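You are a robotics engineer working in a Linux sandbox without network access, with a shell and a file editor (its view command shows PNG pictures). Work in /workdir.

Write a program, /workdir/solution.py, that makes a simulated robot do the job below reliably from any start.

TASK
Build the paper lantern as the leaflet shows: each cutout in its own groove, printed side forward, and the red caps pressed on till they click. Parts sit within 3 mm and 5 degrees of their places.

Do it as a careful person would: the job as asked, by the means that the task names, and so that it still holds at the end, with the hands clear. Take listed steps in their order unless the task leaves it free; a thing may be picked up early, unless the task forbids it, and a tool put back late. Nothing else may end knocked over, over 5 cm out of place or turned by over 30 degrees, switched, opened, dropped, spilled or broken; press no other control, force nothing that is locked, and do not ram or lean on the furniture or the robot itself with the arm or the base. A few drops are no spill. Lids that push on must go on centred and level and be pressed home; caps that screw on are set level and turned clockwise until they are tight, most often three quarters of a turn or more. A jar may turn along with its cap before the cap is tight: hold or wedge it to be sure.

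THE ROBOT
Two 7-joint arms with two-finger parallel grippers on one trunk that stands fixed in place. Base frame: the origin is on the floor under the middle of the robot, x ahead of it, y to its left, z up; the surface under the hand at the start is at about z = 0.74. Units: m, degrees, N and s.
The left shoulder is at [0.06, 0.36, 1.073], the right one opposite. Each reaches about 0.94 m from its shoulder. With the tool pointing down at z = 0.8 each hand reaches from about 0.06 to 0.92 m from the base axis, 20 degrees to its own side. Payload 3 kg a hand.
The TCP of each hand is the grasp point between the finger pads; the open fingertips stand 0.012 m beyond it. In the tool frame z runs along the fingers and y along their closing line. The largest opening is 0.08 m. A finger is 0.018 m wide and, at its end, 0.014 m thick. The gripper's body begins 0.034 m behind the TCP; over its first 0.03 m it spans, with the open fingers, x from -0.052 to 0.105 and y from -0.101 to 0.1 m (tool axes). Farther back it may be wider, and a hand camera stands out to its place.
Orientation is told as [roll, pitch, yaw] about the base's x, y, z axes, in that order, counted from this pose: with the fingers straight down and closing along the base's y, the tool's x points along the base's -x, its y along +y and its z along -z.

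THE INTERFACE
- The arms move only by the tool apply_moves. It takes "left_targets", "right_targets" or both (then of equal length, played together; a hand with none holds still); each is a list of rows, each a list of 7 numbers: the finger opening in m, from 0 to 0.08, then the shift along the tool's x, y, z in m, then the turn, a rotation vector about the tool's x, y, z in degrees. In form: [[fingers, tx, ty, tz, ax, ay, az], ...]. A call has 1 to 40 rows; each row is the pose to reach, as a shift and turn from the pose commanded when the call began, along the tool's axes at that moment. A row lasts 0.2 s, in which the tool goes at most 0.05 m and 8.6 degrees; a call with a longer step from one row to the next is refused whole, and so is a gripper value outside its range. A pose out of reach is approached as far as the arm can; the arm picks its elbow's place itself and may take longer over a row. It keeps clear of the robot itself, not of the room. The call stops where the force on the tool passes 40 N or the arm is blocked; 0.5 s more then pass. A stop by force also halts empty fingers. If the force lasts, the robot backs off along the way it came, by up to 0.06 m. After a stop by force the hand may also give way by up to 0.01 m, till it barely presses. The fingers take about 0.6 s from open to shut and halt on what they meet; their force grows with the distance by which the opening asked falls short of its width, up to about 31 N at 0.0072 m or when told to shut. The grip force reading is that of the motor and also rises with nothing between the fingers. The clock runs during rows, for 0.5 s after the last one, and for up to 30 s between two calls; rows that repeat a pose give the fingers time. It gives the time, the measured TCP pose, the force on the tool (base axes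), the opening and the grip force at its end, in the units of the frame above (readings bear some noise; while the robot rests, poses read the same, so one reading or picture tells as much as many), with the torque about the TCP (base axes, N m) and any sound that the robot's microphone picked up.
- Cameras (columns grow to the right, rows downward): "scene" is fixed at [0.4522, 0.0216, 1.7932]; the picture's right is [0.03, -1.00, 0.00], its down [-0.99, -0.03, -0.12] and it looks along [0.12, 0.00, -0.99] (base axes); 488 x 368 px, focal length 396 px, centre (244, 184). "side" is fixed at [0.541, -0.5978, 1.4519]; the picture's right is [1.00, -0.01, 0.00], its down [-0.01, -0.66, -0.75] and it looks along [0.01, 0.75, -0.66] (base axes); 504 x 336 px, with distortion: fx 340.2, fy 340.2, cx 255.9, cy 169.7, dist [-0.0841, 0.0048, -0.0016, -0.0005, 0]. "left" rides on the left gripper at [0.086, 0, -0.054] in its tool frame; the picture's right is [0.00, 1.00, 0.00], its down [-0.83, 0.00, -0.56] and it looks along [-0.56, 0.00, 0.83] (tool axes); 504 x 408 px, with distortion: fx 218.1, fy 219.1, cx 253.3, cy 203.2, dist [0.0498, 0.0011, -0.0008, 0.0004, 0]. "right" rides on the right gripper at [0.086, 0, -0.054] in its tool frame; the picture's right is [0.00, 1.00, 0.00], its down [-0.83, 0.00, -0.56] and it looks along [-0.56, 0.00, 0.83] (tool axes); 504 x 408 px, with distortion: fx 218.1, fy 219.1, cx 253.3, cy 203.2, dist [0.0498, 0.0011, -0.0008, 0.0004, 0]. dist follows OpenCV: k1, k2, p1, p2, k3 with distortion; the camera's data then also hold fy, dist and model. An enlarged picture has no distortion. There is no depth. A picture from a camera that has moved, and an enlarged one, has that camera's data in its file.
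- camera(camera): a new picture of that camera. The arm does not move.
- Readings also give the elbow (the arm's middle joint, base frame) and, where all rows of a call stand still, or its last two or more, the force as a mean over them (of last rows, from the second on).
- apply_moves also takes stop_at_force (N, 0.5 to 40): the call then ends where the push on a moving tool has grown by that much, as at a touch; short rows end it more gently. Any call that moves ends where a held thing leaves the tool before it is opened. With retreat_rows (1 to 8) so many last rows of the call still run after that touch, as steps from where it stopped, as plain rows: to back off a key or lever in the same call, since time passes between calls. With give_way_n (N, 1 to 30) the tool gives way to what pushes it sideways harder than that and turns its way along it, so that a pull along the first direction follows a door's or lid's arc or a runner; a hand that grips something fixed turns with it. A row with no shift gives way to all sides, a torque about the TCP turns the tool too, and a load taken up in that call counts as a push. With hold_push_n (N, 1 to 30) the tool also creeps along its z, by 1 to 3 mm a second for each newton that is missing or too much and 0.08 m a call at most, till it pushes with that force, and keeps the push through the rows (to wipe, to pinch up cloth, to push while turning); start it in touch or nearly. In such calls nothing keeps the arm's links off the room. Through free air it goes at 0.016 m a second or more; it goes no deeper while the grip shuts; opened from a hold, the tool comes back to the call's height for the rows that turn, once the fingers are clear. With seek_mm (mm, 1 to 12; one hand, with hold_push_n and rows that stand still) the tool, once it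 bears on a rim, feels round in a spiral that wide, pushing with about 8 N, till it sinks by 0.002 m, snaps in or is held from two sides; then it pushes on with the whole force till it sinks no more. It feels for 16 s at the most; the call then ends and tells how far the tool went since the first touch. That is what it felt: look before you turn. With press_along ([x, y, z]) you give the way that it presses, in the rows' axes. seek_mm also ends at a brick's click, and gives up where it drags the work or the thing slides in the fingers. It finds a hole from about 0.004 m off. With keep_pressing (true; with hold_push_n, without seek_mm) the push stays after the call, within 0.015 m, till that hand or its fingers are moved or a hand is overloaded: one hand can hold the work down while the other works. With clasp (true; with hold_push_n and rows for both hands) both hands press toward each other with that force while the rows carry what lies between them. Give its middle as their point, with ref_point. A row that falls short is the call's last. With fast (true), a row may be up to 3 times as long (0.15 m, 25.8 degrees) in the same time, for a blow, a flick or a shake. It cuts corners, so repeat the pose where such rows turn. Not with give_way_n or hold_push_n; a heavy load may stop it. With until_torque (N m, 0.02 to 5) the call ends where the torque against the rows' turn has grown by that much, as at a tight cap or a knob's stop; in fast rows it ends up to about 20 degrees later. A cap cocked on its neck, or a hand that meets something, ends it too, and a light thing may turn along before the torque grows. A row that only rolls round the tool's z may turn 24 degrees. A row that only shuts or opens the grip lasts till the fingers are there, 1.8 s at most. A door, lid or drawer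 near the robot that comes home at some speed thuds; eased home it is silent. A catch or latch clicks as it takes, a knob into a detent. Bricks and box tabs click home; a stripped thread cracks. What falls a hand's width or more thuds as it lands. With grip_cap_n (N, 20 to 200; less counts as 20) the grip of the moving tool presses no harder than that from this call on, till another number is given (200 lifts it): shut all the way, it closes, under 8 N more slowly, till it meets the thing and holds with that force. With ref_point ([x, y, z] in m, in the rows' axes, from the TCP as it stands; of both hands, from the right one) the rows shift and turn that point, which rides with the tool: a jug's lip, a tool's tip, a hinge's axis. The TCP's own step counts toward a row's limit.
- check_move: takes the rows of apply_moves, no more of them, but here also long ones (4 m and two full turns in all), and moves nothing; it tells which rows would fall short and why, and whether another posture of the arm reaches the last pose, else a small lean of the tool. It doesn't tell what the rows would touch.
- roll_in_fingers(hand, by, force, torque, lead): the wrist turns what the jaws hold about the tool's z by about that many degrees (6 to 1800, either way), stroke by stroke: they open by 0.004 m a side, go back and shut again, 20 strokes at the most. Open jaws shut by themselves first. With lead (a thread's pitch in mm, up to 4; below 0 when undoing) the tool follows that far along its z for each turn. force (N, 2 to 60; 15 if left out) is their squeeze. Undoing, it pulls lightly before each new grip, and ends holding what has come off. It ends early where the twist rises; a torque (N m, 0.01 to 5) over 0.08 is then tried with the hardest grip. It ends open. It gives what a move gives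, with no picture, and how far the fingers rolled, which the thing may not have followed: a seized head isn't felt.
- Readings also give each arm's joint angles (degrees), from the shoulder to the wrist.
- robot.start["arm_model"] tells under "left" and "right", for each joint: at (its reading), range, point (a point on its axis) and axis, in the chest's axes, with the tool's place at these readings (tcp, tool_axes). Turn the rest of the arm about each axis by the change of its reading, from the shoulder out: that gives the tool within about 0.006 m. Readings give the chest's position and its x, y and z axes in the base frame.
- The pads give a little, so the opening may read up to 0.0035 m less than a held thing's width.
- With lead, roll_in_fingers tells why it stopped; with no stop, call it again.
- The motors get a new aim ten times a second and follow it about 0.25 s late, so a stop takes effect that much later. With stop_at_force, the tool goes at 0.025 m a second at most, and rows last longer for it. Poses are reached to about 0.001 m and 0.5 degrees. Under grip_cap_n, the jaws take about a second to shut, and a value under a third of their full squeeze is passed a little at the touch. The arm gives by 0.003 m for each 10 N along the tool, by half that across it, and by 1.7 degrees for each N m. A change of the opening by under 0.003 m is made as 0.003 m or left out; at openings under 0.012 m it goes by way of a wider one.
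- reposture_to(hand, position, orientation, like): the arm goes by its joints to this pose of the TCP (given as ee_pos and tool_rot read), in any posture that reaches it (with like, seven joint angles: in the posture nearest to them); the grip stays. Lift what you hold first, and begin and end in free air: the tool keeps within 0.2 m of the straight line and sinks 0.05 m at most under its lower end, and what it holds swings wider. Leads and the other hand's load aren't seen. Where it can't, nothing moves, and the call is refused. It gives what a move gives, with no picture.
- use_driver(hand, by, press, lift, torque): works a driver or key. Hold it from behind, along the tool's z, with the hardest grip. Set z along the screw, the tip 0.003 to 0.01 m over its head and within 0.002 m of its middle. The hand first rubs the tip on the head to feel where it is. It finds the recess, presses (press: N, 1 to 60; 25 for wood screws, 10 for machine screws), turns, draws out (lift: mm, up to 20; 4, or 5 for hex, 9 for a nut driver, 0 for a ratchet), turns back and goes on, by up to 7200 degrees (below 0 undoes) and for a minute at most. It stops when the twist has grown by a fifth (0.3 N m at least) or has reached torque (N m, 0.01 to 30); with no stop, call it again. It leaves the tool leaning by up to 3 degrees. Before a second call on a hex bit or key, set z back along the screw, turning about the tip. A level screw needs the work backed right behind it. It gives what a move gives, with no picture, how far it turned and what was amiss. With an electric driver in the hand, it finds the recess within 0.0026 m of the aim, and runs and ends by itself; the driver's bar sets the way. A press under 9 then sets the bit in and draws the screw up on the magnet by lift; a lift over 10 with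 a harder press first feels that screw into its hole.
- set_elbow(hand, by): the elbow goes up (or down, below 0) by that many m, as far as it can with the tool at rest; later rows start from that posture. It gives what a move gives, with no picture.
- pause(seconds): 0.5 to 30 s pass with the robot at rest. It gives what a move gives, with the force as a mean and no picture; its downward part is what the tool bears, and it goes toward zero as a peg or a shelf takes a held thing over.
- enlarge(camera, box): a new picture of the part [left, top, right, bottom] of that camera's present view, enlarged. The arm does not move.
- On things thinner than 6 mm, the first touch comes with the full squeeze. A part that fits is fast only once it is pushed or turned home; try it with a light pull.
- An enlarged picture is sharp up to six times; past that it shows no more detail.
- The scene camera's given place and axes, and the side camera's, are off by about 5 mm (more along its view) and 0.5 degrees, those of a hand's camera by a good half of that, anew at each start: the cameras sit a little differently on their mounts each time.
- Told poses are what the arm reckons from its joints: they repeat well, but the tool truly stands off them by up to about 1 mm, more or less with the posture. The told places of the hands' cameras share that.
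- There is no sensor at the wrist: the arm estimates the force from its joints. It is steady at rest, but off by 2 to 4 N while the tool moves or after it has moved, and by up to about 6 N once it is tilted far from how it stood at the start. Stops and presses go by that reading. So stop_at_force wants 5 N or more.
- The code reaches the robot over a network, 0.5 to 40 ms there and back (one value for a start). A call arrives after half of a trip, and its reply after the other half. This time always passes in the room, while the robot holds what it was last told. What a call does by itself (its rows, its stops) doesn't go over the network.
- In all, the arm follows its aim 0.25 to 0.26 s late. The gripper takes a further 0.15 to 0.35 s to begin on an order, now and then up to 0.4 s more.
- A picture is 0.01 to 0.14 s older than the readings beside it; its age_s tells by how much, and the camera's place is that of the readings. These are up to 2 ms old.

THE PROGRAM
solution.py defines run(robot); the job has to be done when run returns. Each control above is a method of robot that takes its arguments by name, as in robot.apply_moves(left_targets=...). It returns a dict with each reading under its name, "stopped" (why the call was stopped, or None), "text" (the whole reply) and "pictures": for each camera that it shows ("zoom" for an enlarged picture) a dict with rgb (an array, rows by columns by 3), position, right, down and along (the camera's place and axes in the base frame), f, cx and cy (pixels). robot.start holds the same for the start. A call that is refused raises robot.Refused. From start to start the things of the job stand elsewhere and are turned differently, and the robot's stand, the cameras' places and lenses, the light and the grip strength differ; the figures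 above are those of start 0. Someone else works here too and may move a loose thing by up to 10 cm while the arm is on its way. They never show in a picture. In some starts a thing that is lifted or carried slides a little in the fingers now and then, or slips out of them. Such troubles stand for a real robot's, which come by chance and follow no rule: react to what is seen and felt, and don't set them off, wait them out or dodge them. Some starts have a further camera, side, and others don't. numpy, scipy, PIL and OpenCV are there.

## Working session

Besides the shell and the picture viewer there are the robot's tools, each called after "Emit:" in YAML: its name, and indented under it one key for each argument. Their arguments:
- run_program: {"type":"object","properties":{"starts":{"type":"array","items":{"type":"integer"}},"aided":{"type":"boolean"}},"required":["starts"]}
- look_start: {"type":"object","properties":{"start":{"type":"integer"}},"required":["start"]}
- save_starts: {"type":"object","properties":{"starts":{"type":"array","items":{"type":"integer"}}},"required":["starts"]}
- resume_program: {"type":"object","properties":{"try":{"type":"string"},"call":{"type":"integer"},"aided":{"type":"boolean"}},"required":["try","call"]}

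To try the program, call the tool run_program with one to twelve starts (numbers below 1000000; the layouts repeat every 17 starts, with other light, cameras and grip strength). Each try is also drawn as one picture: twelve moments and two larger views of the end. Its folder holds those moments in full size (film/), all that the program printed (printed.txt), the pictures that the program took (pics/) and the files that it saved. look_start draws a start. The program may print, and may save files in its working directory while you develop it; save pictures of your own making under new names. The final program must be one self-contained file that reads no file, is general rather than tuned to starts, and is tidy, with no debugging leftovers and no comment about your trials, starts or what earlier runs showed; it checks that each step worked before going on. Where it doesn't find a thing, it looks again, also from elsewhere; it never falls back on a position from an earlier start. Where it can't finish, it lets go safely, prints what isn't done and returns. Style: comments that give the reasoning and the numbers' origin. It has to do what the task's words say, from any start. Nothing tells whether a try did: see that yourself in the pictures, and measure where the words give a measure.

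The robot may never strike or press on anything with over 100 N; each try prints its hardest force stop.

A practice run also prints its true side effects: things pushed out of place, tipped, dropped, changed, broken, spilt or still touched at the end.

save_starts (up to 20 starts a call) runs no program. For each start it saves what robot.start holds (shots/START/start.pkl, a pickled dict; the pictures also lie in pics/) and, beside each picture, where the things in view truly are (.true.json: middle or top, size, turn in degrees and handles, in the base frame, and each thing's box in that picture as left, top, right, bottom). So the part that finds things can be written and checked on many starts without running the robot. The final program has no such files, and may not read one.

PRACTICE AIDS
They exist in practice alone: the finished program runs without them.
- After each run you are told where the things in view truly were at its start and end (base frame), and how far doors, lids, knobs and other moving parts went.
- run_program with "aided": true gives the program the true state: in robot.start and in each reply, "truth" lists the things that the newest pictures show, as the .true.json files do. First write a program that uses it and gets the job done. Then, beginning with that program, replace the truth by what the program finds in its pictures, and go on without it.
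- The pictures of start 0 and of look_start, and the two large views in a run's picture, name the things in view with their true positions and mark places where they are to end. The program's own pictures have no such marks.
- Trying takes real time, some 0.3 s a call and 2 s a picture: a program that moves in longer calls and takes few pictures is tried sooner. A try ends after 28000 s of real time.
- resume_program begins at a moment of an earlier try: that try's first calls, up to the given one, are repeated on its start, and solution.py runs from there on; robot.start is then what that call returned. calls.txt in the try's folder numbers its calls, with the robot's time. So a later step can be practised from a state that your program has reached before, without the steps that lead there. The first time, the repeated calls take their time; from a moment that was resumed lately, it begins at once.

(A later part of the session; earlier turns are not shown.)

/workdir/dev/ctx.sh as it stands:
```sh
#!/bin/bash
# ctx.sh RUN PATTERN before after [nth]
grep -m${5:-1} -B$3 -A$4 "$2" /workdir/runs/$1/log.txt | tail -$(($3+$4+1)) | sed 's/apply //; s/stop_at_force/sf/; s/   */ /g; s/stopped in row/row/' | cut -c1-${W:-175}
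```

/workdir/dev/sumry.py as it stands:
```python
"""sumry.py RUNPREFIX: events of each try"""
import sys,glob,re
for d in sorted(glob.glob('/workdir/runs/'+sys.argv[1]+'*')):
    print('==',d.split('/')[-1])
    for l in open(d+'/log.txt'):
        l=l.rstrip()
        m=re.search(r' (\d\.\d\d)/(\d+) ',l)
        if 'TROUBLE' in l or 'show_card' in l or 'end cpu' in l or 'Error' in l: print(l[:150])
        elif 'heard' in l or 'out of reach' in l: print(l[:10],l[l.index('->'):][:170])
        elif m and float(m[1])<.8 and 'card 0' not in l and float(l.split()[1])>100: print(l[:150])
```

Emit:
run_program:
  starts: [7,16,36,37,38,40,43,50]

```text
start 7: the program ran to its end; ended at 520 s after 347 calls; force stops 0; side effects: none; picture: runs/017_start7/film.png
truly, at the start (base frame, m): lantern frame middle [0.568, 0.041, 0.815], turned 13.0 degrees; gate cutout middle [0.735, -0.2, 0.806], turned -90.0 degrees; fir cutout middle [0.695, 0.24, 0.806], turned -90.0 degrees; village cutout middle [0.775, -0.2, 0.806], turned -90.0 degrees; forest cutout middle [0.775, 0.24, 0.806], turned -90.0 degrees; mountain cutout middle [0.695, -0.2, 0.806], turned -90.0 degrees; star cutout middle [0.737, 0.24, 0.806], turned -90.0 degrees; diffuser sheet middle [0.815, 0.24, 0.806], turned -90.0 degrees; roof frame middle [0.55, 0.32, 0.763], turned -34.0 degrees; battery tealight middle [0.596, -0.211, 0.767], turned 110.0 degrees; battery tealight middle [0.516, -0.196, 0.764], turned -102.0 degrees; pin cap middle [0.611, -0.317, 0.758], turned 144.0 degrees; pin cap middle [0.654, -0.26, 0.758], turned -129.0 degrees; card stand middle [0.735, -0.2, 0.764], turned -90.0 degrees; card stand middle [0.755, 0.24, 0.764], turned -90.0 degrees;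 project board middle [0.69, 0.02, 0.744], turned -90.0 degrees
truly, at the end (base frame, m): lantern frame middle [0.568, 0.041, 0.815], turned 13.0 degrees; gate cutout middle [0.584, -0.031, 0.814], turned 13.0 degrees; fir cutout middle [0.58, -0.016, 0.814], turned 13.0 degrees; village cutout middle [0.578, -0.002, 0.814], turned 13.0 degrees; forest cutout middle [0.574, 0.013, 0.814], turned 13.0 degrees; mountain cutout middle [0.57, 0.027, 0.814], turned 13.0 degrees; star cutout middle [0.567, 0.042, 0.814], turned 13.0 degrees; diffuser sheet middle [0.565, 0.057, 0.814], turned 13.0 degrees; roof frame middle [0.574, 0.013, 0.882], turned 12.0 degrees; battery tealight middle [0.596, 0.108, 0.781], turned 82.0 degrees; battery tealight middle [0.515, 0.089, 0.781], turned 40.0 degrees; pin cap middle [0.655, 0.031, 0.883], turned 177.0 degrees; pin cap middle [0.493, -0.005, 0.883], turned -68.0 degrees
The lantern is built.

start 16: the program ran to its end; ended at 490 s after 326 calls; force stops 0; side effects: none; picture: runs/017_start16/film.png
truly, at the start (base frame, m): lantern frame middle [0.579, 0.107, 0.815], turned -86.0 degrees; gate cutout middle [0.735, -0.1, 0.806], turned -90.0 degrees; fir cutout middle [0.695, 0.34, 0.806], turned -90.0 degrees; village cutout middle [0.775, -0.1, 0.806], turned -90.0 degrees; forest cutout middle [0.775, 0.34, 0.806], turned -90.0 degrees; mountain cutout middle [0.695, -0.1, 0.806], turned -90.0 degrees; star cutout middle [0.737, 0.34, 0.806], turned -90.0 degrees; diffuser sheet middle [0.815, 0.34, 0.806], turned -90.0 degrees; roof frame middle [0.547, 0.341, 0.763], turned 118.0 degrees; battery tealight middle [0.534, -0.08, 0.767], turned -97.0 degrees; battery tealight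 middle [0.467, -0.205, 0.759], turned -82.0 degrees; pin cap middle [0.548, -0.034, 0.758], turned 32.0 degrees; pin cap middle [0.652, -0.233, 0.758], turned -149.0 degrees; project board middle [0.69, 0.12, 0.744], turned -90.0 degrees; card stand middle [0.755, 0.34, 0.764], turned -90.0 degrees; card stand middle [0.735, -0.1, 0.764], turned -90.0 degrees
truly, at the end (base frame, m): lantern frame middle [0.579, 0.107, 0.815], turned -86.0 degrees; gate cutout middle [0.506, 0.102, 0.814], turned -86.0 degrees; fir cutout middle [0.521, 0.104, 0.814], turned -86.0 degrees; village cutout middle [0.535, 0.104, 0.814], turned -86.0 degrees; forest cutout middle [0.551, 0.105, 0.814], turned -86.0 degrees; mountain cutout middle [0.565, 0.106, 0.814], turned -86.0 degrees; star cutout middle [0.58, 0.107, 0.814], turned -86.0 degrees; diffuser sheet middle [0.595, 0.109, 0.814], turned -86.0 degrees; roof frame middle [0.549, 0.105, 0.882], turned 94.0 degrees; battery tealight middle [0.642, 0.069, 0.781], turned 37.0 degrees; battery tealight middle [0.635, 0.153, 0.781], turned -48.0 degrees; pin cap middle [0.556, 0.023, 0.883], turned 16.0 degrees; pin cap middle [0.544, 0.188, 0.883], turned -114.0 degrees; napkin middle [0.393, -0.619, 0.761], its own corners [[0.403, -0.575, 0.74], [0.446, -0.665, 0.747], [0.327, -0.732, 0.74], [0.28, -0.566, 0.74]], 35% lying open
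The lantern is built.

start 36: the program ran to its end; ended at 512 s after 339 calls; force stops 0; side effects: none; picture: runs/017_start36/film.png
truly, at the start (base frame, m): lantern frame middle [0.543, 0.064, 0.815], turned 92.0 degrees; gate cutout middle [0.735, -0.2, 0.806], turned -90.0 degrees; fir cutout middle [0.695, 0.24, 0.806], turned -90.0 degrees; village cutout middle [0.775, -0.2, 0.806], turned -90.0 degrees; forest cutout middle [0.775, 0.24, 0.806], turned -90.0 degrees; mountain cutout middle [0.695, -0.2, 0.806], turned -90.0 degrees; star cutout middle [0.737, 0.24, 0.806], turned -90.0 degrees; diffuser sheet middle [0.815, 0.24, 0.806], turned -90.0 degrees; roof frame middle [0.532, 0.287, 0.763], turned -3.0 degrees; battery tealight middle [0.41, -0.123, 0.759], turned -51.0 degrees; battery tealight middle [0.395, -0.23, 0.759], turned 116.0 degrees; pin cap middle [0.578, -0.151, 0.758], turned 81.0 degrees; pin cap middle [0.659, -0.327, 0.758], turned -2.0 degrees; card stand middle [0.755, 0.24, 0.764], turned -90.0 degrees; project board middle [0.69, 0.02, 0.744], turned -90.0 degrees; card stand middle [0.735, -0.2, 0.764], turned -90.0 degrees
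truly, at the end (base frame, m): lantern frame middle [0.543, 0.064, 0.815], turned 92.0 degrees; gate cutout middle [0.617, 0.066, 0.814], turned 92.0 degrees; fir cutout middle [0.602, 0.066, 0.814], turned 92.0 degrees; village cutout middle [0.588, 0.065, 0.814], turned 92.0 degrees; forest cutout middle [0.572, 0.065, 0.814], turned 92.0 degrees; mountain cutout middle [0.557, 0.065, 0.814], turned 92.0 degrees; star cutout middle [0.542, 0.064, 0.814], turned 92.0 degrees; diffuser sheet middle [0.527, 0.064, 0.814], turned 92.0 degrees; roof frame middle [0.573, 0.065, 0.882], turned 92.0 degrees; battery tealight middle [0.485, 0.021, 0.781], turned 1.0 degrees; battery tealight middle [0.483, 0.104, 0.781], turned 128.0 degrees; pin cap middle [0.57, 0.148, 0.883], turned 71.0 degrees; pin cap middle [0.575, -0.018, 0.883], turned 29.0 degrees
The lantern is built.

start 37: the program crashed; ended at 252 s after 149 calls; force stops 0; side effects: none; picture: runs/017_start37/film.png
truly, at the start (base frame, m): lantern frame middle [0.594, 0.042, 0.815], turned -89.0 degrees; gate cutout middle [0.735, -0.2, 0.806], turned -90.0 degrees; fir cutout middle [0.695, 0.24, 0.806], turned -90.0 degrees; village cutout middle [0.775, -0.2, 0.806], turned -90.0 degrees; forest cutout middle [0.775, 0.24, 0.806], turned -90.0 degrees; mountain cutout middle [0.695, -0.2, 0.806], turned -90.0 degrees; star cutout middle [0.737, 0.24, 0.806], turned -90.0 degrees; diffuser sheet middle [0.815, 0.24, 0.806], turned -90.0 degrees; roof frame middle [0.537, 0.258, 0.763], turned 62.0 degrees; battery tealight middle [0.558, -0.145, 0.767], turned -134.0 degrees; battery tealight middle [0.539, -0.208, 0.767], turned 62.0 degrees; pin cap middle [0.61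, -0.213, 0.758], turned 1.0 degrees; pin cap middle [0.653, -0.292, 0.758], turned -139.0 degrees; project board middle [0.69, 0.02, 0.744], turned -90.0 degrees; card stand middle [0.755, 0.24, 0.764], turned -90.0 degrees; card stand middle [0.735, -0.2, 0.764], turned -90.0 degrees
truly, at the end (base frame, m): lantern frame middle [0.594, 0.042, 0.815], turned -89.0 degrees; gate cutout middle [0.735, -0.2, 0.806], turned -90.0 degrees; fir cutout middle [0.695, 0.24, 0.806], turned -90.0 degrees; village cutout middle [0.775, -0.2, 0.806], turned -90.0 degrees; forest cutout middle [0.775, 0.24, 0.806], turned -90.0 degrees; mountain cutout middle [0.695, -0.2, 0.806], turned -90.0 degrees; star cutout middle [0.737, 0.24, 0.806], turned -90.0 degrees; diffuser sheet middle [0.815, 0.24, 0.806], turned -90.0 degrees; roof frame middle [0.537, 0.258, 0.763], turned 62.0 degrees; battery tealight middle [0.659, 0.095, 0.787], turned -166.0 degrees; battery tealight middle [0.653, 0.001, 0.781], turned 112.0 degrees; pin cap middle [0.61, -0.213, 0.758], turned 1.0 degrees; pin cap middle [0.653, -0.292, 0.758], turned -139.0 degrees; thread spool middle [0.995, 0.545, 0.761], turned 90.0 degrees; card stand middle [0.755, 0.24, 0.764], turned -90.0 degrees
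Trying again, since the tealight slipped out of the fingers.
Trying again, since not found: tealight.
Traceback (most recent call last):
  File "solution.py", line 1691, in run
    try: _run2(robot)
         ~~~~~^^^^^^^
  File "solution.py", line 1668, in run
    _run(_Spy(robot))
    ~~~~^^^^^^^^^^^^^
  File "solution.py", line 1602, in run
    Builder(robot).build()
    ~~~~~~~~~~~~~~~~~~~~^^
  File "solution.py", line 1581, in build
    self.install(*steps[0])
    ~~~~~~~~~~~~^^^^^^^^^^^
  File "solution.py", line 1565, in install
    self.take(self.plan([p for p in bench.parts if p.name == name and p.seat is None], seats))
              ~~~~~~~~~^^^^^^^^^^^^^^^^^^^^^^^^^^^^^^^^^^^^^^^^^^^^^^^^^^^^^^^^^^^^^^^^^^^^^^
  File "solution.py", line 1653, in g
    t = _tm.process_time(); r = f(self, *a, **k)
                                ~^^^^^^^^^^^^^^^
  File "solution.py", line 1347, in plan
    raise Trouble(f"neither hand can bring the {parts[0].name} to its place")
                                                ~~~~~^^^
IndexError: list index out of range

start 38: the program crashed; ended at 291 s after 169 calls; force stops 0; side effects: none; picture: runs/017_start38/film.png
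truly, at the start (base frame, m): lantern frame middle [0.677, 0.063, 0.815], turned -112.0 degrees; gate cutout middle [0.785, -0.15, 0.806], turned -90.0 degrees; fir cutout middle [0.745, 0.29, 0.806], turned -90.0 degrees; village cutout middle [0.825, -0.15, 0.806], turned -90.0 degrees; forest cutout middle [0.825, 0.29, 0.806], turned -90.0 degrees; mountain cutout middle [0.745, -0.15, 0.806], turned -90.0 degrees; star cutout middle [0.787, 0.29, 0.806], turned -90.0 degrees; diffuser sheet middle [0.865, 0.29, 0.806], turned -90.0 degrees; roof frame middle [0.606, 0.298, 0.763], turned -99.0 degrees; battery tealight middle [0.567, -0.146, 0.764], turned -126.0 degrees; battery tealight middle [0.649, -0.259, 0.767], turned 94.0 degrees; pin cap middle [0.595, -0.096, 0.758], turned -115.0 degrees; pin cap middle [0.867, -0.229, 0.758], turned -80.0 degrees; card stand middle [0.805, 0.29, 0.764], turned -90.0 degrees; project board middle [0.74, 0.07, 0.744], turned -90.0 degrees
truly, at the end (base frame, m): lantern frame middle [0.677, 0.063, 0.815], turned -112.0 degrees; gate cutout middle [0.785, -0.15, 0.806], turned -90.0 degrees; fir cutout middle [0.745, 0.29, 0.806], turned -90.0 degrees; village cutout middle [0.825, -0.15, 0.806], turned -90.0 degrees; forest cutout middle [0.825, 0.29, 0.806], turned -90.0 degrees; mountain cutout middle [0.745, -0.15, 0.806], turned -90.0 degrees; star cutout middle [0.787, 0.29, 0.806], turned -90.0 degrees; diffuser sheet middle [0.865, 0.29, 0.806], turned -90.0 degrees; roof frame middle [0.606, 0.298, 0.763], turned -99.0 degrees; battery tealight middle [0.747, 0.08, 0.781], turned -96.0 degrees; battery tealight middle [0.715, 0.002, 0.781], turned -115.0 degrees; pin cap middle [0.595, -0.096, 0.758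], turned -115.0 degrees; pin cap middle [0.867, -0.229, 0.758], turned -80.0 degrees; thread spool middle [1.045, 0.595, 0.761], turned 90.0 degrees; card stand middle [0.805, 0.29, 0.764], turned -90.0 degrees; napkin middle [0.443, -0.669, 0.761], its own corners [[0.453, -0.625, 0.74], [0.496, -0.715, 0.747], [0.377, -0.782, 0.74], [0.33, -0.616, 0.74]], 35% lying open
Trying again, since the tealight slipped out of the fingers.
Trying again, since not found: tealight.
Traceback (most recent call last):
  File "solution.py", line 1691, in run
    try: _run2(robot)
         ~~~~~^^^^^^^
  File "solution.py", line 1668, in run
    _run(_Spy(robot))
    ~~~~^^^^^^^^^^^^^
  File "solution.py", line 1602, in run
    Builder(robot).build()
    ~~~~~~~~~~~~~~~~~~~~^^
  File "solution.py", line 1581, in build
    self.install(*steps[0])
    ~~~~~~~~~~~~^^^^^^^^^^^
  File "solution.py", line 1565, in install
    self.take(self.plan([p for p in bench.parts if p.name == name and p.seat is None], seats))
              ~~~~~~~~~^^^^^^^^^^^^^^^^^^^^^^^^^^^^^^^^^^^^^^^^^^^^^^^^^^^^^^^^^^^^^^^^^^^^^^
  File "solution.py", line 1653, in g
    t = _tm.process_time(); r = f(self, *a, **k)
                                ~^^^^^^^^^^^^^^^
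  File "solution.py", line 1347, in plan
    raise Trouble(f"neither hand can bring the {parts[0].name} to its place")
                                                ~~~~~^^^
IndexError: list index out of range

start 40: the program ran to its end; ended at 530 s after 359 calls; force stops 0; side effects: none; picture: runs/017_start40/film.png
truly, at the start (base frame, m): lantern frame middle [0.6, 0.103, 0.815], turned 12.0 degrees; gate cutout middle [0.785, -0.15, 0.806], turned -90.0 degrees; fir cutout middle [0.745, 0.29, 0.806], turned -90.0 degrees; village cutout middle [0.825, -0.15, 0.806], turned -90.0 degrees; forest cutout middle [0.825, 0.29, 0.806], turned -90.0 degrees; mountain cutout middle [0.745, -0.15, 0.806], turned -90.0 degrees; star cutout middle [0.787, 0.29, 0.806], turned -90.0 degrees; diffuser sheet middle [0.865, 0.29, 0.806], turned -90.0 degrees; roof frame middle [0.556, 0.315, 0.761], turned 9.0 degrees; battery tealight middle [0.493, -0.074, 0.759], turned -54.0 degrees; battery tealight middle [0.47, -0.147, 0.759], turned -172.0 degrees; pin cap middle [0.569, -0.068, 0.75], turned -47.0 degrees; pin cap middle [0.764, -0.273, 0.758], turned -31.0 degrees; card stand middle [0.785, -0.15, 0.764], turned -90.0 degrees; project board middle [0.74, 0.07, 0.744], turned -90.0 degrees
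truly, at the end (base frame, m): lantern frame middle [0.6, 0.103, 0.815], turned 12.0 degrees; gate cutout middle [0.616, 0.031, 0.814], turned 11.0 degrees; fir cutout middle [0.612, 0.046, 0.814], turned 12.0 degrees; village cutout middle [0.609, 0.06, 0.814], turned 12.0 degrees; forest cutout middle [0.605, 0.075, 0.814], turned 12.0 degrees; mountain cutout middle [0.602, 0.09, 0.814], turned 12.0 degrees; star cutout middle [0.6, 0.104, 0.814], turned 12.0 degrees; diffuser sheet middle [0.596, 0.119, 0.814], turned 12.0 degrees; roof frame middle [0.606, 0.075, 0.882], turned 12.0 degrees; battery tealight middle [0.629, 0.17, 0.781], turned 128.0 degrees; battery tealight middle [0.547, 0.154, 0.781], turned -110.0 degrees; pin cap middle [0.569, -0.068, 0.75], turned -47.0 degrees; pin cap middle [0.687, 0.092, 0.883], turned 2.0 degrees; napkin middle [0.443, -0.669, 0.761], its own corners [[0.454, -0.624, 0.74], [0.497, -0.715, 0.747], [0.377, -0.782, 0.74], [0.33, -0.616, 0.74]], 35% lying open
Trying again, since the forest can't be lined up.
Trying again, since neither hand can bring the cap to its place.
Trying again, since neither hand can bring the cap to its place.
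Trying again, since neither hand can bring the cap to its place.
Trying again, since neither hand can bring the cap to its place.
Trying again, since neither hand can bring the cap to its place.
Trying again, since neither hand can bring the cap to its place.
Trying again, since neither hand can bring the cap to its place.
Stopping, since neither hand can bring the cap to its place. Not in place: cap.

start 43: the program ran to its end; ended at 498 s after 330 calls; force stops 0; side effects: none; picture: runs/017_start43/film.png
truly, at the start (base frame, m): lantern frame middle [0.595, 0.12, 0.815], turned -19.0 degrees; gate cutout middle [0.735, -0.1, 0.806], turned -90.0 degrees; fir cutout middle [0.695, 0.34, 0.806], turned -90.0 degrees; village cutout middle [0.775, -0.1, 0.806], turned -90.0 degrees; forest cutout middle [0.775, 0.34, 0.806], turned -90.0 degrees; mountain cutout middle [0.695, -0.1, 0.806], turned -90.0 degrees; star cutout middle [0.737, 0.34, 0.806], turned -90.0 degrees; diffuser sheet middle [0.815, 0.34, 0.806], turned -90.0 degrees; roof frame middle [0.502, 0.377, 0.761], turned -75.0 degrees; battery tealight middle [0.573, -0.029, 0.767], turned 112.0 degrees; battery tealight middle [0.392, -0.001, 0.759], turned 44.0 degrees; pin cap middle [0.442, -0.101, 0.75], turned 163.0 degrees; pin cap middle [0.676, -0.2, 0.758], turned -173.0 degrees; project board middle [0.69, 0.12, 0.744], turned -90.0 degrees; card stand middle [0.755, 0.34, 0.764], turned -90.0 degrees; card stand middle [0.735, -0.1, 0.764], turned -90.0 degrees
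truly, at the end (base frame, m): lantern frame middle [0.595, 0.12, 0.815], turned -19.0 degrees; gate cutout middle [0.57, 0.05, 0.814], turned -19.0 degrees; fir cutout middle [0.575, 0.065, 0.814], turned -19.0 degrees; village cutout middle [0.58, 0.078, 0.814], turned -19.0 degrees; forest cutout middle [0.585, 0.093, 0.814], turned -19.0 degrees; mountain cutout middle [0.59, 0.107, 0.814], turned -19.0 degrees; star cutout middle [0.595, 0.121, 0.814], turned -19.0 degrees; diffuser sheet middle [0.601, 0.135, 0.814], turned -19.0 degrees; roof frame middle [0.584, 0.092, 0.882], turned 161.0 degrees; battery tealight middle [0.575, 0.189, 0.781], turned -167.0 degrees; battery tealight middle [0.654, 0.162, 0.781], turned -175.0 degrees; pin cap middle [0.507, 0.12, 0.883], turned -168.0 degrees; pin cap middle [0.664, 0.065, 0.883], turned -154.0 degrees; napkin middle [0.393, -0.619, 0.761], its own corners [[0.403, -0.575, 0.74], [0.446, -0.665, 0.747], [0.327, -0.732, 0.74], [0.28, -0.566, 0.74]], 35% lying open
The lantern is built.

start 50: the program ran to its end; ended at 516 s after 349 calls; force stops 0; side effects: none; picture: runs/017_start50/film.png
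truly, at the start (base frame, m): lantern frame middle [0.579, 0.107, 0.815], turned -86.0 degrees; gate cutout middle [0.735, -0.1, 0.806], turned -90.0 degrees; fir cutout middle [0.695, 0.34, 0.806], turned -90.0 degrees; village cutout middle [0.775, -0.1, 0.806], turned -90.0 degrees; forest cutout middle [0.775, 0.34, 0.806], turned -90.0 degrees; mountain cutout middle [0.695, -0.1, 0.806], turned -90.0 degrees; star cutout middle [0.737, 0.34, 0.806], turned -90.0 degrees; diffuser sheet middle [0.815, 0.34, 0.806], turned -90.0 degrees; roof frame middle [0.547, 0.341, 0.763], turned 118.0 degrees; battery tealight middle [0.534, -0.08, 0.767], turned -97.0 degrees; battery tealight middle [0.467, -0.205, 0.759], turned -82.0 degrees; pin cap middle [0.548, -0.034, 0.758], turned 32.0 degrees; pin cap middle [0.652, -0.233, 0.758], turned -149.0 degrees; card stand middle [0.735, -0.1, 0.764], turned -90.0 degrees; project board middle [0.69, 0.12, 0.744], turned -90.0 degrees; card stand middle [0.755, 0.34, 0.764], turned -90.0 degrees
truly, at the end (base frame, m): lantern frame middle [0.579, 0.108, 0.815], turned -86.0 degrees; gate cutout middle [0.506, 0.102, 0.814], turned -86.0 degrees; fir cutout middle [0.521, 0.104, 0.814], turned -86.0 degrees; village cutout middle [0.535, 0.105, 0.814], turned -86.0 degrees; forest cutout middle [0.551, 0.106, 0.814], turned -86.0 degrees; mountain cutout middle [0.565, 0.106, 0.814], turned -86.0 degrees; star cutout middle [0.58, 0.108, 0.814], turned -86.0 degrees; diffuser sheet middle [0.595, 0.109, 0.814], turned -86.0 degrees; roof frame middle [0.55, 0.106, 0.882], turned 94.0 degrees; battery tealight middle [0.642, 0.07, 0.781], turned 37.0 degrees; battery tealight middle [0.635, 0.154, 0.781], turned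 -48.0 degrees; pin cap middle [0.556, 0.023, 0.883], turned 16.0 degrees; pin cap middle [0.545, 0.189, 0.883], turned -112.0 degrees; napkin middle [0.393, -0.619, 0.761], its own corners [[0.404, -0.574, 0.74], [0.447, -0.665, 0.747], [0.327, -0.732, 0.74], [0.28, -0.566, 0.74]], 35% lying open
Trying again, since the frame isn't where it was.
The lantern is built.
```

```bash
cd /workdir; python dev/sumry.py 017 | cut -c1-190 | head -90; for r in 017_start37 017_start38; do echo "== $r"; W=230 dev/ctx.sh $r "slipped" 4 0; done
```

```text
== 017_start16
109 185.6   fit [109] corners 0.50/6 moved [-0.2 0.0 -0.1][-0.0 -0.1 0.0] at [-14.0 0.0 100.9] 180.0 tilt 0.0
109 185.6 show_card left
295 448.0  -> [545.0 188.4 885.1] F [-7.2 -6.6 23.9] w 17.0 g 38 heard: snap
311 472.1   fit [310, 311] frame 0.78/232 moved [0.5 -0.4 0.3][-0.2 -0.1 -0.1] at [550.2 105.9 747.8] -86.0 tilt 0.1
314 474.4   fit [313, 314] frame 0.77/185 moved [-0.5 1.3 0.6][-0.1 0.3 -1.2] at [550.5 105.9 748.4] -86.4 tilt 0.4
317 475.9   fit [316, 317] frame 0.75/189 moved [0.4 1.1 -0.2][0.0 -0.1 -0.7] at [550.1 106.0 748.2] -86.3 tilt 0.3
320 480.9  -> [556.9 22.6 888.6] F [-10.1 -8.9 24.5] w 17.0 g 37 heard: snap
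326 490.2 end cpu 34
== 017_start36
301 464.2   fit [300, 301] frame 0.57/211 moved [-0.3 -0.4 -0.4][-0.4 0.1 -0.3] at [569.6 64.6 746.5] 90.4 tilt 0.4
307 467.1   fit [306, 307] frame 0.79/228 moved [-0.1 -0.1 0.0][-0.0 -0.1 0.0] at [571.0 63.9 747.0] 91.6 tilt 0.0
310 472.0  -> [570.1 146.6 885.4] F [-4.6 3.8 24.9] w 17.3 g 35 heard: snap
327 497.0   fit [326, 327] frame 0.79/276 moved [-0.4 0.1 0.2][0.1 0.1 -0.2] at [571.2 64.0 747.2] 91.8 tilt 0.2
330 499.3   fit [329, 330] frame 0.75/173 moved [0.4 -0.3 -0.3][-0.0 -0.1 -0.0] at [571.0 64.4 746.9] 91.8 tilt 0.2
333 504.2  -> [574.7 -17.0 885.1] F [-8.6 -4.9 24.5] w 17.1 g 35 heard: snap
339 512.2 end cpu 33
== 017_start37
 89 150.9   fit [89] tealight 0.40/60 moved [0.0 -0.0 -0.5][0.0 1.4 0.0] at [0.0 -0.0 -0.5] 0.0 tilt 178.6
 90 152.7  -> [653.2 84.8 905.2] F [-0.4 0.0 1.2] w 0.0 g 27 heard: thud | stopped in row 1 (left hand): the held thing left the tool
 90 152.7 TROUBLE the tealight slipped out of the fingers
103 176.5   fit [103] tealight 0.35/86 moved [-0.2 -0.7 -4.7][-3.4 -0.1 -0.0] at [549.5 211.6 748.0] 2.3 tilt 25.2
105 180.1   fit [105] tealight 0.29/91 moved [1.6 -1.2 -1.1][-0.7 2.3 -0.0] at [999.4 550.8 741.8] 4.3 tilt 30.4
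109 188.2   fit [109] tealight 0.27/78 moved [-1.4 0.1 1.1][-2.1 1.1 -0.0] at [1002.1 553.8 740.3] 0.4 tilt 21.9
111 189.7   fit [111] tealight 0.32/92 moved [-3.4 0.1 1.7][2.2 3.5 0.0] at [992.5 549.4 746.4] -2.3 tilt 28.1
113 193.4   fit [113] tealight 0.52/66 moved [1.4 0.4 -5.0][2.4 0.4 -0.0] at [547.2 217.6 742.5] -0.6 tilt 10.1
120 207.8   fit [120] tealight 0.33/80 moved [0.2 -1.2 -0.4][-1.5 1.3 -0.0] at [1003.2 553.2 738.3] 0.5 tilt 22.6
122 209.2   fit [122] tealight 0.28/92 moved [-2.6 1.2 1.3][5.0 3.8 0.0] at [993.5 550.4 745.3] -2.2 tilt 28.0
124 212.9   fit [124] tealight 0.44/81 moved [-0.0 0.8 -1.8][2.2 1.5 -0.0] at [546.2 218.0 745.9] -0.7 tilt 11.1
128 220.6   fit [128] tealight 0.28/78 moved [0.5 -1.6 -0.9][-1.8 1.6 -0.0] at [1003.5 553.1 737.7] 0.6 tilt 22.3
130 222.1   fit [130] tealight 0.28/92 moved [-0.3 0.1 0.1][1.7 1.8 -0.0] at [995.1 548.6 743.5] -2.1 tilt 26.6
132 225.7   fit [132] tealight 0.44/68 moved [2.0 -0.9 -6.1][-1.1 0.7 -0.0] at [547.1 215.7 741.7] -0.7 tilt 12.6
139 237.6   fit [139] tealight 0.24/86 moved [-0.1 0.1 -1.6][2.9 0.7 0.0] at [1006.8 544.1 743.5] 0.0 tilt 23.5
141 239.2   fit [141] tealight 0.26/92 moved [1.3 0.7 -0.9][3.1 1.2 -0.0] at [995.7 549.5 742.1] -2.0 tilt 25.7
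143 242.8   fit [143] tealight 0.52/66 moved [0.6 0.6 -2.0][2.0 0.2 -0.0] at [547.2 217.3 741.6] -0.6 tilt 10.2
147 250.5   fit [147] tealight 0.25/88 moved [-0.2 0.7 0.1][3.4 0.2 -0.0] at [1006.0 544.7 745.0] 0.0 tilt 24.1
149 252.0   fit [149] tealight 0.32/92 moved [-1.9 -0.1 0.9][1.6 2.8 0.0] at [993.5 549.1 745.1] -2.2 tilt 27.6
149 252.0 TROUBLE not found: tealight
IndexError: list index out of range
149 252.0 end cpu 26
== 017_start38
 98 167.0  -> [716.7 1.5 904.1] F [1.2 -0.6 -0.8] w 25.3 g 0 heard: thud | stopped in row 1 (right hand): the held thing left the tool
 98 167.0 TROUBLE the tealight slipped out of the fingers
110 188.6   fit [110] tealight 0.36/55 moved [2.4 0.6 -2.3][2.2 -6.0 0.0] at [772.0 245.9 750.3] -1.0 tilt 18.9
114 195.6   fit [114] tealight 0.39/92 moved [-0.8 -1.6 -4.2][-0.0 2.1 -0.0] at [490.8 -606.9 732.0] -4.3 tilt 32.5
118 201.5   fit [118] tealight 0.18/72 moved [3.8 -3.4 3.9][-9.4 -7.9 0.0] at [565.7 241.1 732.0] 1.9 tilt 17.4
122 209.0   fit [122] tealight 0.38/89 moved [1.1 1.3 -3.0][-5.8 1.3 -0.0] at [568.2 265.9 740.6] -0.8 tilt 16.6
126 215.8   fit [126] tealight 0.39/94 moved [-0.5 -2.1 -7.1][1.8 -0.8 0.0] at [492.3 -606.3 729.5] -5.7 tilt 35.8
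130 223.0   fit [130] tealight 0.25/71 moved [0.2 0.3 -1.2][2.1 4.4 0.0] at [1047.2 599.8 736.4] 0.1 tilt 28.4
136 234.7   fit [136] tealight 0.28/88 moved [-0.1 -2.1 -5.0][-2.1 3.1 0.0] at [498.6 -606.5 734.1] -0.3 tilt 14.7
140 241.2   fit [140] tealight 0.46/97 moved [0.4 3.5 -1.8][1.3 -1.5 0.0] at [562.1 262.8 742.5] 2.3 tilt 24.6
143 247.3   fit [143] tealight 0.35/71 moved [7.5 0.7 -2.8][1.8 0.5 -0.0] at [1046.3 588.2 734.9] -1.9 tilt 25.3
148 258.1   fit [148] tealight 0.31/89 moved [0.2 -2.0 -7.1][-0.8 3.9 0.0] at [500.8 -605.9 728.1] -0.1 tilt 15.7
152 264.6   fit [152] tealight 0.32/77 moved [-1.7 -2.4 -6.0][2.2 2.3 -0.0] at [563.2 252.6 737.8] 0.0 tilt 6.2
158 273.8   fit [158] tealight 0.26/87 moved [0.4 -1.8 -7.1][-0.3 3.6 -0.0] at [500.9 -605.7 728.2] -0.1 tilt 16.3
165 283.9   fit [165] tealight 0.24/88 moved [-0.6 -1.6 -3.5][-1.8 3.6 -0.0] at [499.5 -606.5 731.6] -0.2 tilt 14.9
169 291.2   fit [169] tealight 0.20/69 moved [1.4 -0.0 -1.6][1.8 3.8 0.0] at [1048.1 599.5 735.5] 0.1 tilt 27.8
169 291.2 TROUBLE not found: tealight
IndexError: list index out of range
169 291.2 end cpu 25
== 017_start40
113 190.9   fit [113] corners 0.50/6 moved [-0.0 0.0 -0.0][0.0 -0.0 -0.0] at [-14.4 0.0 101.1] -180.0 tilt 0.3
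113 190.9 show_card left
185 299.1   fit [185] corners 0.50/6 moved [0.2 0.0 0.1][-0.0 0.1 0.0] at [-15.8 0.0 100.3] 180.0 tilt 0.3
185 299.1 show_card left
216 322.9 TROUBLE the forest can't be lined up
223 328.2   fit [223] corners 0.50/6 moved [0.8 0.0 0.4][0.0 0.2 -0.0] at [-12.5 0.0 103.6] -180.0 tilt 1.7
223 328.2 show_card left
347 509.8   fit [346, 347] frame 0.78/196 moved [0.6 -1.6 -0.0][0.1 -0.3 1.0] at [607.0 75.6 747.7] 11.7 tilt 0.4
350 512.0   fit [349, 350] frame 0.73/147 moved [-0.3 -0.2 0.1][0.0 0.1 0.1] at [606.8 75.3 747.7] 11.8 tilt 0.3
353 517.0  -> [687.4 92.6 885.9] F [-8.7 -4.8 24.6] w 17.5 g 21 heard: snap
358 521.5   fit [357, 358] frame 0.76/185 moved [0.3 -0.2 -0.1][-0.2 -0.2 0.0] at [607.5 75.8 747.6] 11.8 tilt 0.5
358 521.5 TROUBLE neither hand can bring the cap to its place
358 521.5 TROUBLE neither hand can bring the cap to its place
358 521.5 TROUBLE neither hand can bring the cap to its place
358 521.5 TROUBLE neither hand can bring the cap to its place
358 521.5 TROUBLE neither hand can bring the cap to its place
358 521.5 TROUBLE neither hand can bring the cap to its place
358 521.5 TROUBLE neither hand can bring the cap to its place
358 521.5 TROUBLE neither hand can bring the cap to its place
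359 530.0 end cpu 40
== 017_start43
 60 101.8   fit [60] roof 0.42/414 moved [0.4 0.4 1.3][0.5 -0.8 0.1] at [509.7 353.2 745.3] 105.4 tilt 3.7
 62 103.8   fit [62] roof 0.73/365 moved [-1.4 -2.0 -2.0][-3.9 0.3 0.8] at [502.6 377.2 741.3] 105.4 tilt 2.6
292 448.9   fit [291, 292] frame 0.72/266 moved [-0.3 1.5 0.3][0.4 0.4 -0.1] at [586.2 91.7 747.1] -19.0 tilt 0.8
295 451.1   fit [294, 295] frame 0.74/176 moved [0.8 0.1 -0.8][-0.5 -0.5 0.5] at [586.5 93.3 746.3] -19.3 tilt 0.2
301 457.6  -> [664.0 65.8 885.2] F [-7.9 -3.8 24.8] w 17.3 g 21 heard: snap
324 491.3  -> [506.7 120.1 884.6] F [-5.9 1.3 25.6] w 17.3 g 21 heard: snap
330 498.2 end cpu 35
== 017_start50
== 017_start37
 89 150.9 fit [88, 89] frame 0.94/985 moved [0.0 0.3 -0.4][0.3 0.2 -0.0] at [565.4 41.7 746.9] -89.7 tilt 0.3
 89 150.9 fit [89] tealight 0.40/60 moved [0.0 -0.0 -0.5][0.0 1.4 0.0] at [0.0 -0.0 -0.5] 0.0 tilt 178.6
 89 150.9 fit [89] tealight 0.97/61 moved [0.0 -0.0 0.1][-0.2 -0.4 -0.1] at [0.1 -0.0 3.1] -0.1 tilt 179.0
 90 152.7 l 6 [0.0 -20.7 -0.9 134.2] {'sf': 8.0} -> [653.2 84.8 905.2] F [-0.4 0.0 1.2] w 0.0 g 27 heard: thud | row 1 (left hand): the held thing left the tool
 90 152.7 TROUBLE the tealight slipped out of the fingers
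== 017_start38
 95 165.1 off seat [0.1 0.3 151.0][-0.1 -0.0 0.3]
 97 165.1 fit [96, 97] frame 0.93/948 moved [0.1 0.1 -0.1][0.1 -0.1 -0.0] at [651.2 74.0 747.6] -111.9 tilt 0.1
 97 165.1 fit [97] tealight 0.91/58 moved [0.3 0.0 -0.1][0.1 -0.1 0.0] at [0.3 0.0 -0.1] 0.0 tilt 179.8
 98 167.0 r 6 [0.0 -19.7 0.0 137.1] {'sf': 8.0} -> [716.7 1.5 904.1] F [1.2 -0.6 -0.8] w 25.3 g 0 heard: thud | row 1 (right hand): the held thing left the tool
 98 167.0 TROUBLE the tealight slipped out of the fingers
```

```bash
cd /workdir; python dev/sumry.py 017_start50 | cut -c1-190 | head -30; python dev/sumry.py 017_start7 | cut -c1-190 | head -30; W=200 dev/ctx.sh 017_start40 "lined up" 44 0 | grep -v "fit .* frame"
```

```text
== 017_start50
285 419.1   fit [284, 285] frame 0.63/257 moved [1.6 -0.1 2.9][0.4 0.6 -0.8] at [551.7 105.1 749.8] -86.1 tilt 0.7
288 421.1   fit [287, 288] frame 0.60/159 moved [1.6 -0.2 1.3][-0.1 -0.5 0.1] at [551.7 102.9 751.1] -86.0 tilt 0.4
297 435.8  -> [545.9 186.3 905.1] F [-5.1 -9.1 29.4] w 0.0 g 20 heard: snap
301 439.3   fit [300, 301] frame 0.51/173 moved [-0.6 -0.1 0.2][-0.4 0.5 -0.3] at [552.4 104.1 751.4] -85.5 tilt 0.5
308 450.3   fit [307, 308] frame 0.77/185 moved [-0.0 0.1 0.8][0.4 -0.5 -0.2] at [551.9 106.1 752.2] -85.8 tilt 0.4
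319 468.8   fit [318, 319] frame 0.38/186 moved [-0.1 -1.1 1.1][-0.4 -0.3 0.7] at [553.3 111.9 753.4] -85.3 tilt 0.3
319 468.8 TROUBLE the frame isn't where it was
330 492.6   fit [330] frame 0.78/150 moved [0.8 -0.2 -1.5][-0.2 0.0 -0.2] at [551.3 105.1 746.5] -85.9 tilt 0.2
334 499.2   fit [333, 334] frame 0.71/206 moved [0.8 1.9 1.7][0.3 0.4 -0.9] at [550.5 107.3 748.3] -85.6 tilt 0.4
337 501.4   fit [336, 337] frame 0.64/191 moved [0.9 -0.6 0.2][-0.3 -0.5 -0.0] at [551.0 106.4 748.5] -86.4 tilt 0.3
340 502.8   fit [339, 340] frame 0.68/188 moved [-1.3 1.2 -1.0][0.2 -0.1 -0.4] at [550.7 106.2 747.5] -86.0 tilt 0.2
343 507.6  -> [556.8 24.1 887.5] F [-8.9 -8.7 24.9] w 17.3 g 25 heard: snap
349 516.5 end cpu 38
== 017_start7
140 226.6   fit [140] corners 0.50/6 moved [-0.1 -0.0 -0.0][-0.0 -0.0 0.0] at [-14.7 -0.0 101.1] 180.0 tilt 0.0
140 226.6 show_card left
191 302.5   fit [191] corners 0.50/6 moved [-0.4 -0.0 -0.2][0.0 -0.1 -0.0] at [-15.9 -0.0 101.7] -180.0 tilt 0.4
191 302.5 show_card left
308 476.2   fit [307, 308] frame 0.74/317 moved [0.1 0.0 -0.3][-0.0 0.1 -0.1] at [574.3 14.0 746.9] 12.7 tilt 0.1
311 478.4   fit [310, 311] frame 0.66/240 moved [0.1 -0.4 -0.1][0.2 -0.2 0.0] at [574.3 14.1 746.9] 12.8 tilt 0.1
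314 479.8   fit [313, 314] frame 0.72/217 moved [-0.1 0.2 -0.3][0.0 0.0 0.0] at [574.2 14.3 746.6] 12.8 tilt 0.1
317 484.7  -> [493.4 -4.5 885.1] F [-6.7 -7.1 25.4] w 16.9 g 41 heard: snap
322 489.3   fit [321, 322] frame 0.72/313 moved [0.2 0.0 0.2][0.1 -0.1 -0.0] at [574.3 14.8 746.8] 12.8 tilt 0.3
333 506.9   fit [332, 333] frame 0.75/199 moved [-0.0 0.0 0.1][-0.2 -0.1 -0.4] at [574.8 14.4 746.9] 12.8 tilt 0.2
336 509.1   fit [335, 336] frame 0.76/160 moved [-0.4 -0.6 0.5][0.0 0.1 0.3] at [574.5 14.2 747.4] 12.7 tilt 0.1
341 513.0  -> [655.0 31.1 887.4] F [-0.6 -0.2 3.1] w 17.1 g 41 heard: snap
347 519.8 end cpu 35
183 299.1 off seat [0.4 -0.2 150.1][-0.1 0.0 -0.2]
185 299.1 fit [185] corners 0.50/6 moved [0.2 0.0 0.1][-0.0 0.1 0.0] at [-15.8 0.0 100.3] 180.0 tilt 0.3
185 299.1 show_card left
186 301.4 l 7 [0.0 171.1 21.5 -66.8] -> [419.0 58.8 1079.1] F [-0.8 0.8 0.2] w 1.5 g 21 
187 305.3 r 17 [14.0 -71.3 209.0 -45.1] -> [421.6 -200.7 1147.8] F [1.4 -0.2 0.8] w 13.7 g 0 
188 305.3 fit [188] forest 0.98/95 moved [0.0 0.7 0.2][-0.1 -0.3 -0.0] at [419.2 59.8 1076.5] -179.9 tilt 178.5
189 307.8 repos r 1 [0.0 0.0 0.0 0.0] {'hand': 'right', 'position': [0.35, -0.4098, 1.1029], 'orientation': [0.0, 0.0, 0.0], 'like': [0.0, -50.0, 0.0, 155.0, 0.0, 75.0, 0.0]} -> [349.8 -409.5 1102.9] 
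190 309.7 l 7 [0.0 -172.7 13.3 64.8] -> [591.6 73.2 1013.9] F [0.1 0.9 0.4] w 1.5 g 21 
190 309.7 off seat [-0.6 1.6 149.1][0.2 0.2 0.3]
192 309.7 fit [192] corners 1.00/6 moved [1.3 0.0 0.2][0.0 0.1 -0.0] at [-13.1 0.0 103.8] -180.0 tilt 1.5
193 312.5 l 3 [0.0 1.3 -1.7 38.4] {'sf': 8.0} -> [591.4 71.3 976.1] F [1.0 0.3 1.4] w 1.5 g 21 
193 312.5 off seat [-0.0 -0.3 111.5][0.2 0.3 0.3]
195 312.5 fit [195] corners 1.00/6 moved [-0.8 -0.0 0.9][0.0 0.8 -0.0] at [-10.9 -0.0 103.0] -180.0 tilt 2.2
196 314.0 l 3 [0.0 -0.4 0.6 1.1] {'sf': 8.0} -> [591.7 72.2 974.9] F [0.5 0.7 0.4] w 1.5 g 20 
196 314.0 off seat [0.0 0.2 111.1][0.1 0.0 -0.1]
198 314.0 fit [198] corners 1.00/6 moved [1.3 -0.0 0.2][0.0 0.1 -0.0] at [-13.0 -0.0 103.8] -180.0 tilt 1.5
199 315.5 l 3 [0.0 1.0 -0.2 -0.9] {'sf': 8.0} -> [591.2 71.2 975.9] F [-0.1 1.5 -0.5] w 1.5 g 22 
199 315.5 off seat [0.7 -1.2 111.3][-0.3 -0.2 -0.1]
201 315.5 fit [201] corners 1.00/6 moved [-1.3 0.0 1.1][0.0 0.9 -0.0] at [-10.5 0.0 102.9] -180.0 tilt 2.4
202 317.0 l 3 [0.0 -1.2 0.2 1.1] {'sf': 8.0} -> [592.0 71.9 974.9] F [-0.8 1.6 -0.1] w 1.5 g 21 
202 317.0 off seat [-0.3 0.0 111.2][0.1 0.1 -0.1]
204 317.0 fit [204] corners 1.00/6 moved [1.3 0.0 0.2][-0.0 0.1 -0.0] at [-13.0 0.0 103.8] -180.0 tilt 1.5
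205 318.5 l 3 [0.0 1.0 -0.0 -1.0] {'sf': 8.0} -> [591.2 71.8 975.9] F [-0.6 2.0 -0.6] w 1.5 g 21 
205 318.5 off seat [0.6 0.3 111.2][0.1 -0.2 0.3]
207 318.5 fit [207] corners 1.00/6 moved [-1.3 0.0 1.1][0.0 0.9 0.0] at [-10.4 0.0 102.8] 180.0 tilt 2.4
208 319.9 l 3 [0.0 -1.0 0.1 1.2] {'sf': 8.0} -> [591.6 71.8 974.6] F [-0.8 1.9 -0.3] w 1.5 g 21 
208 319.9 off seat [-0.8 0.0 110.9][0.1 0.2 -0.2]
210 319.9 fit [210] corners 1.00/6 moved [1.3 -0.0 0.2][-0.0 0.1 0.0] at [-13.0 -0.0 103.8] 180.0 tilt 1.5
211 321.4 l 3 [0.0 1.3 0.0 -0.9] {'sf': 8.0} -> [590.1 71.6 975.4] F [-0.5 1.1 -0.5] w 1.5 g 21 
211 321.4 off seat [-0.2 -0.7 110.9][-0.3 -0.2 -0.2]
213 321.4 fit [213] corners 1.00/6 moved [-0.5 -0.0 0.8][-0.0 0.6 0.0] at [-11.3 -0.0 103.2] 180.0 tilt 2.1
214 322.9 l 3 [0.0 -1.7 0.8 0.8] {'sf': 8.0} -> [591.7 72.6 974.6] F [-1.1 0.5 -0.4] w 1.5 g 21 
214 322.9 off seat [-0.3 -0.2 110.8][-0.4 0.4 -0.2]
216 322.9 fit [216] corners 1.00/6 moved [1.3 0.0 0.3][-0.0 0.1 0.0] at [-13.0 0.0 103.8] 180.0 tilt 1.5
216 322.9 TROUBLE the forest can't be lined up
```

```bash
cd /workdir; ls runs/017_start37/pics | sed -n 1,400p | tr '\n' ' ' | cut -c1-1500; cat dev/tile.py; cat dev/lib.py | head -80
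```

```text
000_left.json 000_left.png 000_right.json 000_right.png 000_scene.json 000_scene.png 000_side.json 000_side.png 003_zoom.json 003_zoom.png 007_zoom.json 007_zoom.png 011_zoom.json 011_zoom.png 014_zoom.json 014_zoom.png 016_zoom.json 016_zoom.png 019_zoom.json 019_zoom.png 021_zoom.json 021_zoom.png 022_zoom.json 022_zoom.png 026_zoom.json 026_zoom.png 029_zoom.json 029_zoom.png 031_zoom.json 031_zoom.png 032_zoom.json 032_zoom.png 036_zoom.json 036_zoom.png 041_zoom.json 041_zoom.png 044_zoom.json 044_zoom.png 046_zoom.json 046_zoom.png 051_zoom.json 051_zoom.png 054_zoom.json 054_zoom.png 056_zoom.json 056_zoom.png 059_zoom.json 059_zoom.png 061_zoom.json 061_zoom.png 064_zoom.json 064_zoom.png 066_zoom.json 066_zoom.png 069_zoom.json 069_zoom.png 071_zoom.json 071_zoom.png 074_zoom.json 074_zoom.png 081_zoom.json 081_zoom.png 082_zoom.json 082_zoom.png 085_zoom.json 085_zoom.png 086_zoom.json 086_zoom.png 093_zoom.json 093_zoom.png 094_zoom.json 094_zoom.png 099_zoom.json 099_zoom.png 101_zoom.json 101_zoom.png 108_zoom.json 108_zoom.png 109_zoom.json 109_zoom.png 115_zoom.json 115_zoom.png 119_zoom.json 119_zoom.png 122_zoom.json 122_zoom.png 126_zoom.json 126_zoom.png 128_zoom.json 128_zoom.png 131_zoom.json 131_zoom.png 133_zoom.json 133_zoom.png 135_zoom.json 135_zoom.png 137_zoom.json 137_zoom.png 142_zoom.json 142_zoom.png 146_zoom.json 146_zoom.png 148_zoom.json 148_zoom.png 150_zoom.json 150_zoom.png 152_zoom.json 152_zoom.png 155_zoom.json 155_zoom.png 157_zoom.js
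import sys
from PIL import Image, ImageDraw
out=sys.argv[1]; cols=int(sys.argv[2]); sc=float(sys.argv[3]); fs=sys.argv[4:]
rot=False
if fs[0]=='rot': rot=True; fs=fs[1:]
ims=[Image.open(f).convert('RGB') for f in fs]
if rot: ims=[i.rotate(180) for i in ims]
w=int(max(i.size[0] for i in ims)*sc);h=int(max(i.size[1] for i in ims)*sc)
W=Image.new('RGB',(w*cols,h*((len(ims)+cols-1)//cols)))
for k,i in enumerate(ims):
    i=i.resize((int(i.size[0]*sc),int(i.size[1]*sc)),Image.LANCZOS)
    ImageDraw.Draw(i).text((3,3),fs[k].split('/')[-1],fill=(255,255,0))
    W.paste(i,((k%cols)*w,(k//cols)*h))
W.save(out)
import glob,pickle,sys,os
for f in sorted(glob.glob('/workdir/src/[0-9]*.py')): exec(compile(open(f).read(),f,'exec'))
from PIL import Image
np.set_printoptions(precision=2,suppress=True,linewidth=160)
def load(f): return pickle.load(open(f,'rb'))
def overlay(view,outlines,scale=2,label=''):
    im=cv2.resize(np.ascontiguousarray(view.rgb),None,fx=scale,fy=scale,interpolation=cv2.INTER_CUBIC)
    for o in outlines:
        if o.view is not view: continue
        px=o.in_picture()[0]
        if hasattr(o,'found'): r,n=o.residuals()[:2]; ok=(np.abs(r)<2.5*n)&(o.quality>.15)
        else: ok=np.ones(len(px),bool)
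        for p,k in zip(px,ok): cv2.circle(im,tuple(int(v) for v in ((p+.5)*scale-.5)*16),16,(0,255,0) if k else (255,0,255),-1,cv2.LINE_AA,4)
    cv2.putText(im,label,(4,14),0,.5,(255,255,0),1)
    return im
def sheet(ims,cols,out):
    h=max(i.shape[0] for i in ims);w=max(i.shape[1] for i in ims)
    W=np.zeros((h*((len(ims)+cols-1)//cols),w*cols,3),np.uint8)
    for k,i in enumerate(ims): W[k//cols*h:k//cols*h+i.shape[0],k%cols*w:k%cols*w+i.shape[1]]=i
    Image.fromarray(W).save(out)
def p6(T): return np.r_[T[:3,3]*1000,rotvec(T)]
def fit_dims(make,d,keys,outlines,bodies,sig=0.5):
    """one GN step on dims, given measured outlines"""
    from scipy.optimize import least_squares
    os_=[o for o in outlines if o.body in bodies]
    sh=os_[0].body.shape
    ts=[np.sum((o.points-o.body.shape.a[o.edge])*o.tangents,1)/np.linalg.norm(o.body.shape.b[o.edge]-o.body.shape.a[o.edge],axis=1) for o in os_]
    def res(x):
        dd=dict(d); dd.update(zip(keys,x)); s=make(dd); R=[]
        for o,t in zip(os_,ts):
            keep=o.points; o.points=s.a[o.edge]+t[:,None]*(s.b[o.edge]-s.a[o.edge])
            r,n=o.residuals()[:2]; o.points=keep
            R.append(r/n*np.sqrt(o.quality*o.share))
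        return np.r_[np.concatenate(R),(x-x0)/sig]
    x0=np.array([d[k] for k in keys],float)
    r=least_squares(res,x0,loss='cauchy',f_scale=1.5,max_nfev=4,diff_step=None)
    d.update(zip(keys,r.x))
    for b in bodies: b.shape=make(d)
def joint(make,d,keys,O,bodies,free,reach,sig=2.,iters=3):
    """joint GN on dims and poses; bodies: list using make(d) (or dict body->make)"""
    mk=(lambda b:make) if callable(make) else (lambda b:make[id(b)])
    ts={id(o):np.sum((o.points-o.body.shape.a[o.edge])*o.tangents,1)/np.linalg.norm(o.body.shape.b[o.edge]-o.body.shape.a[o.edge],axis=1) for o in O if o.body in bodies}
    def pts(o,s): return s.a[o.edge]+ts[id(o)][:,None]*(s.b[o.edge]-s.a[o.edge])
    for it in range(iters):
        n=6*len(free); N=n+len(keys); col={id(b):slice(6*i,6*i+6) for i,b in enumerate(free)}
        H=np.zeros((N,N)); g=np.zeros(N)
        for b in free:
            sl=np.r_[np.array(b.slack[:3])*MM,np.radians(b.slack[3:])]; off=inverse(b.prior)@b.T
            H[col[id(b)],col[id(b)]]+=np.diag(sl**-2); g[col[id(b)]]+=np.r_[off[:3,3],np.radians(rotvec(off))]/sl**2
        H[n:,n:]+=np.eye(len(keys))/sig**2
        cache={}
        def sh(b,k):
            key=(id(mk(b)),k)
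            if key not in cache: cache[key]=mk(b)(d if k is None else {**d,k:d[k]+.01})
            return cache[key]
        for o in O:
            if o.body in bodies: o.points=pts(o,sh(o.body,None))
            r,noise,P,G=o.residuals(); J=np.zeros((len(r),N))
            mv=[(o.body,o.view.place(o.body),1),(o.view.mount,o.view.camera,-1)]+([] if o.body.hand else [(o.view.carrier,o.view.carrier.T,-1)])
            for b,T,s in mv:
                if id(b) in col: J[:,col[id(b)]]=s*np.c_[G@T[:3,:3],np.cross(P-T[:3,3],G)@T[:3,:3]]
            if o.body in bodies:
                GL=G@o.view.place(o.body)[:3,:3]
                for i,k in enumerate(keys): J[:,n+i]=np.sum(GL*(pts(o,sh(o.body,k))-o.points),1)/.01
            w=o.quality*o.share/noise**2/(1+(r/np.maximum(2*noise,reach*MM/2))**2)**2
            H+=J.T@(J*w[:,None]); g+=J.T@(w*r)
        C=np.linalg.inv(H); st=-C@g
        for b in free: b.nudge(st[col[id(b)]])
        for i,k in enumerate(keys): d[k]+=st[n+i]
        for b in bodies: b.shape=mk(b)(d)
    return dict(zip(keys,np.sqrt(np.diag(C))[n:]))
def measure_all(V,B,reach,others=()):
    O=[Outline(v,b,[*B,*others]) for v in V for b in B]; O=[o for o in O if len(o.points)]
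    for o in O: o.measure(reach*MM)
    return O
def showd(d,s): print(', '.join(f"{k}={d[k]:.2f}"+(f"({s[k]:.2f})" if k in s else '') for k in d))
```

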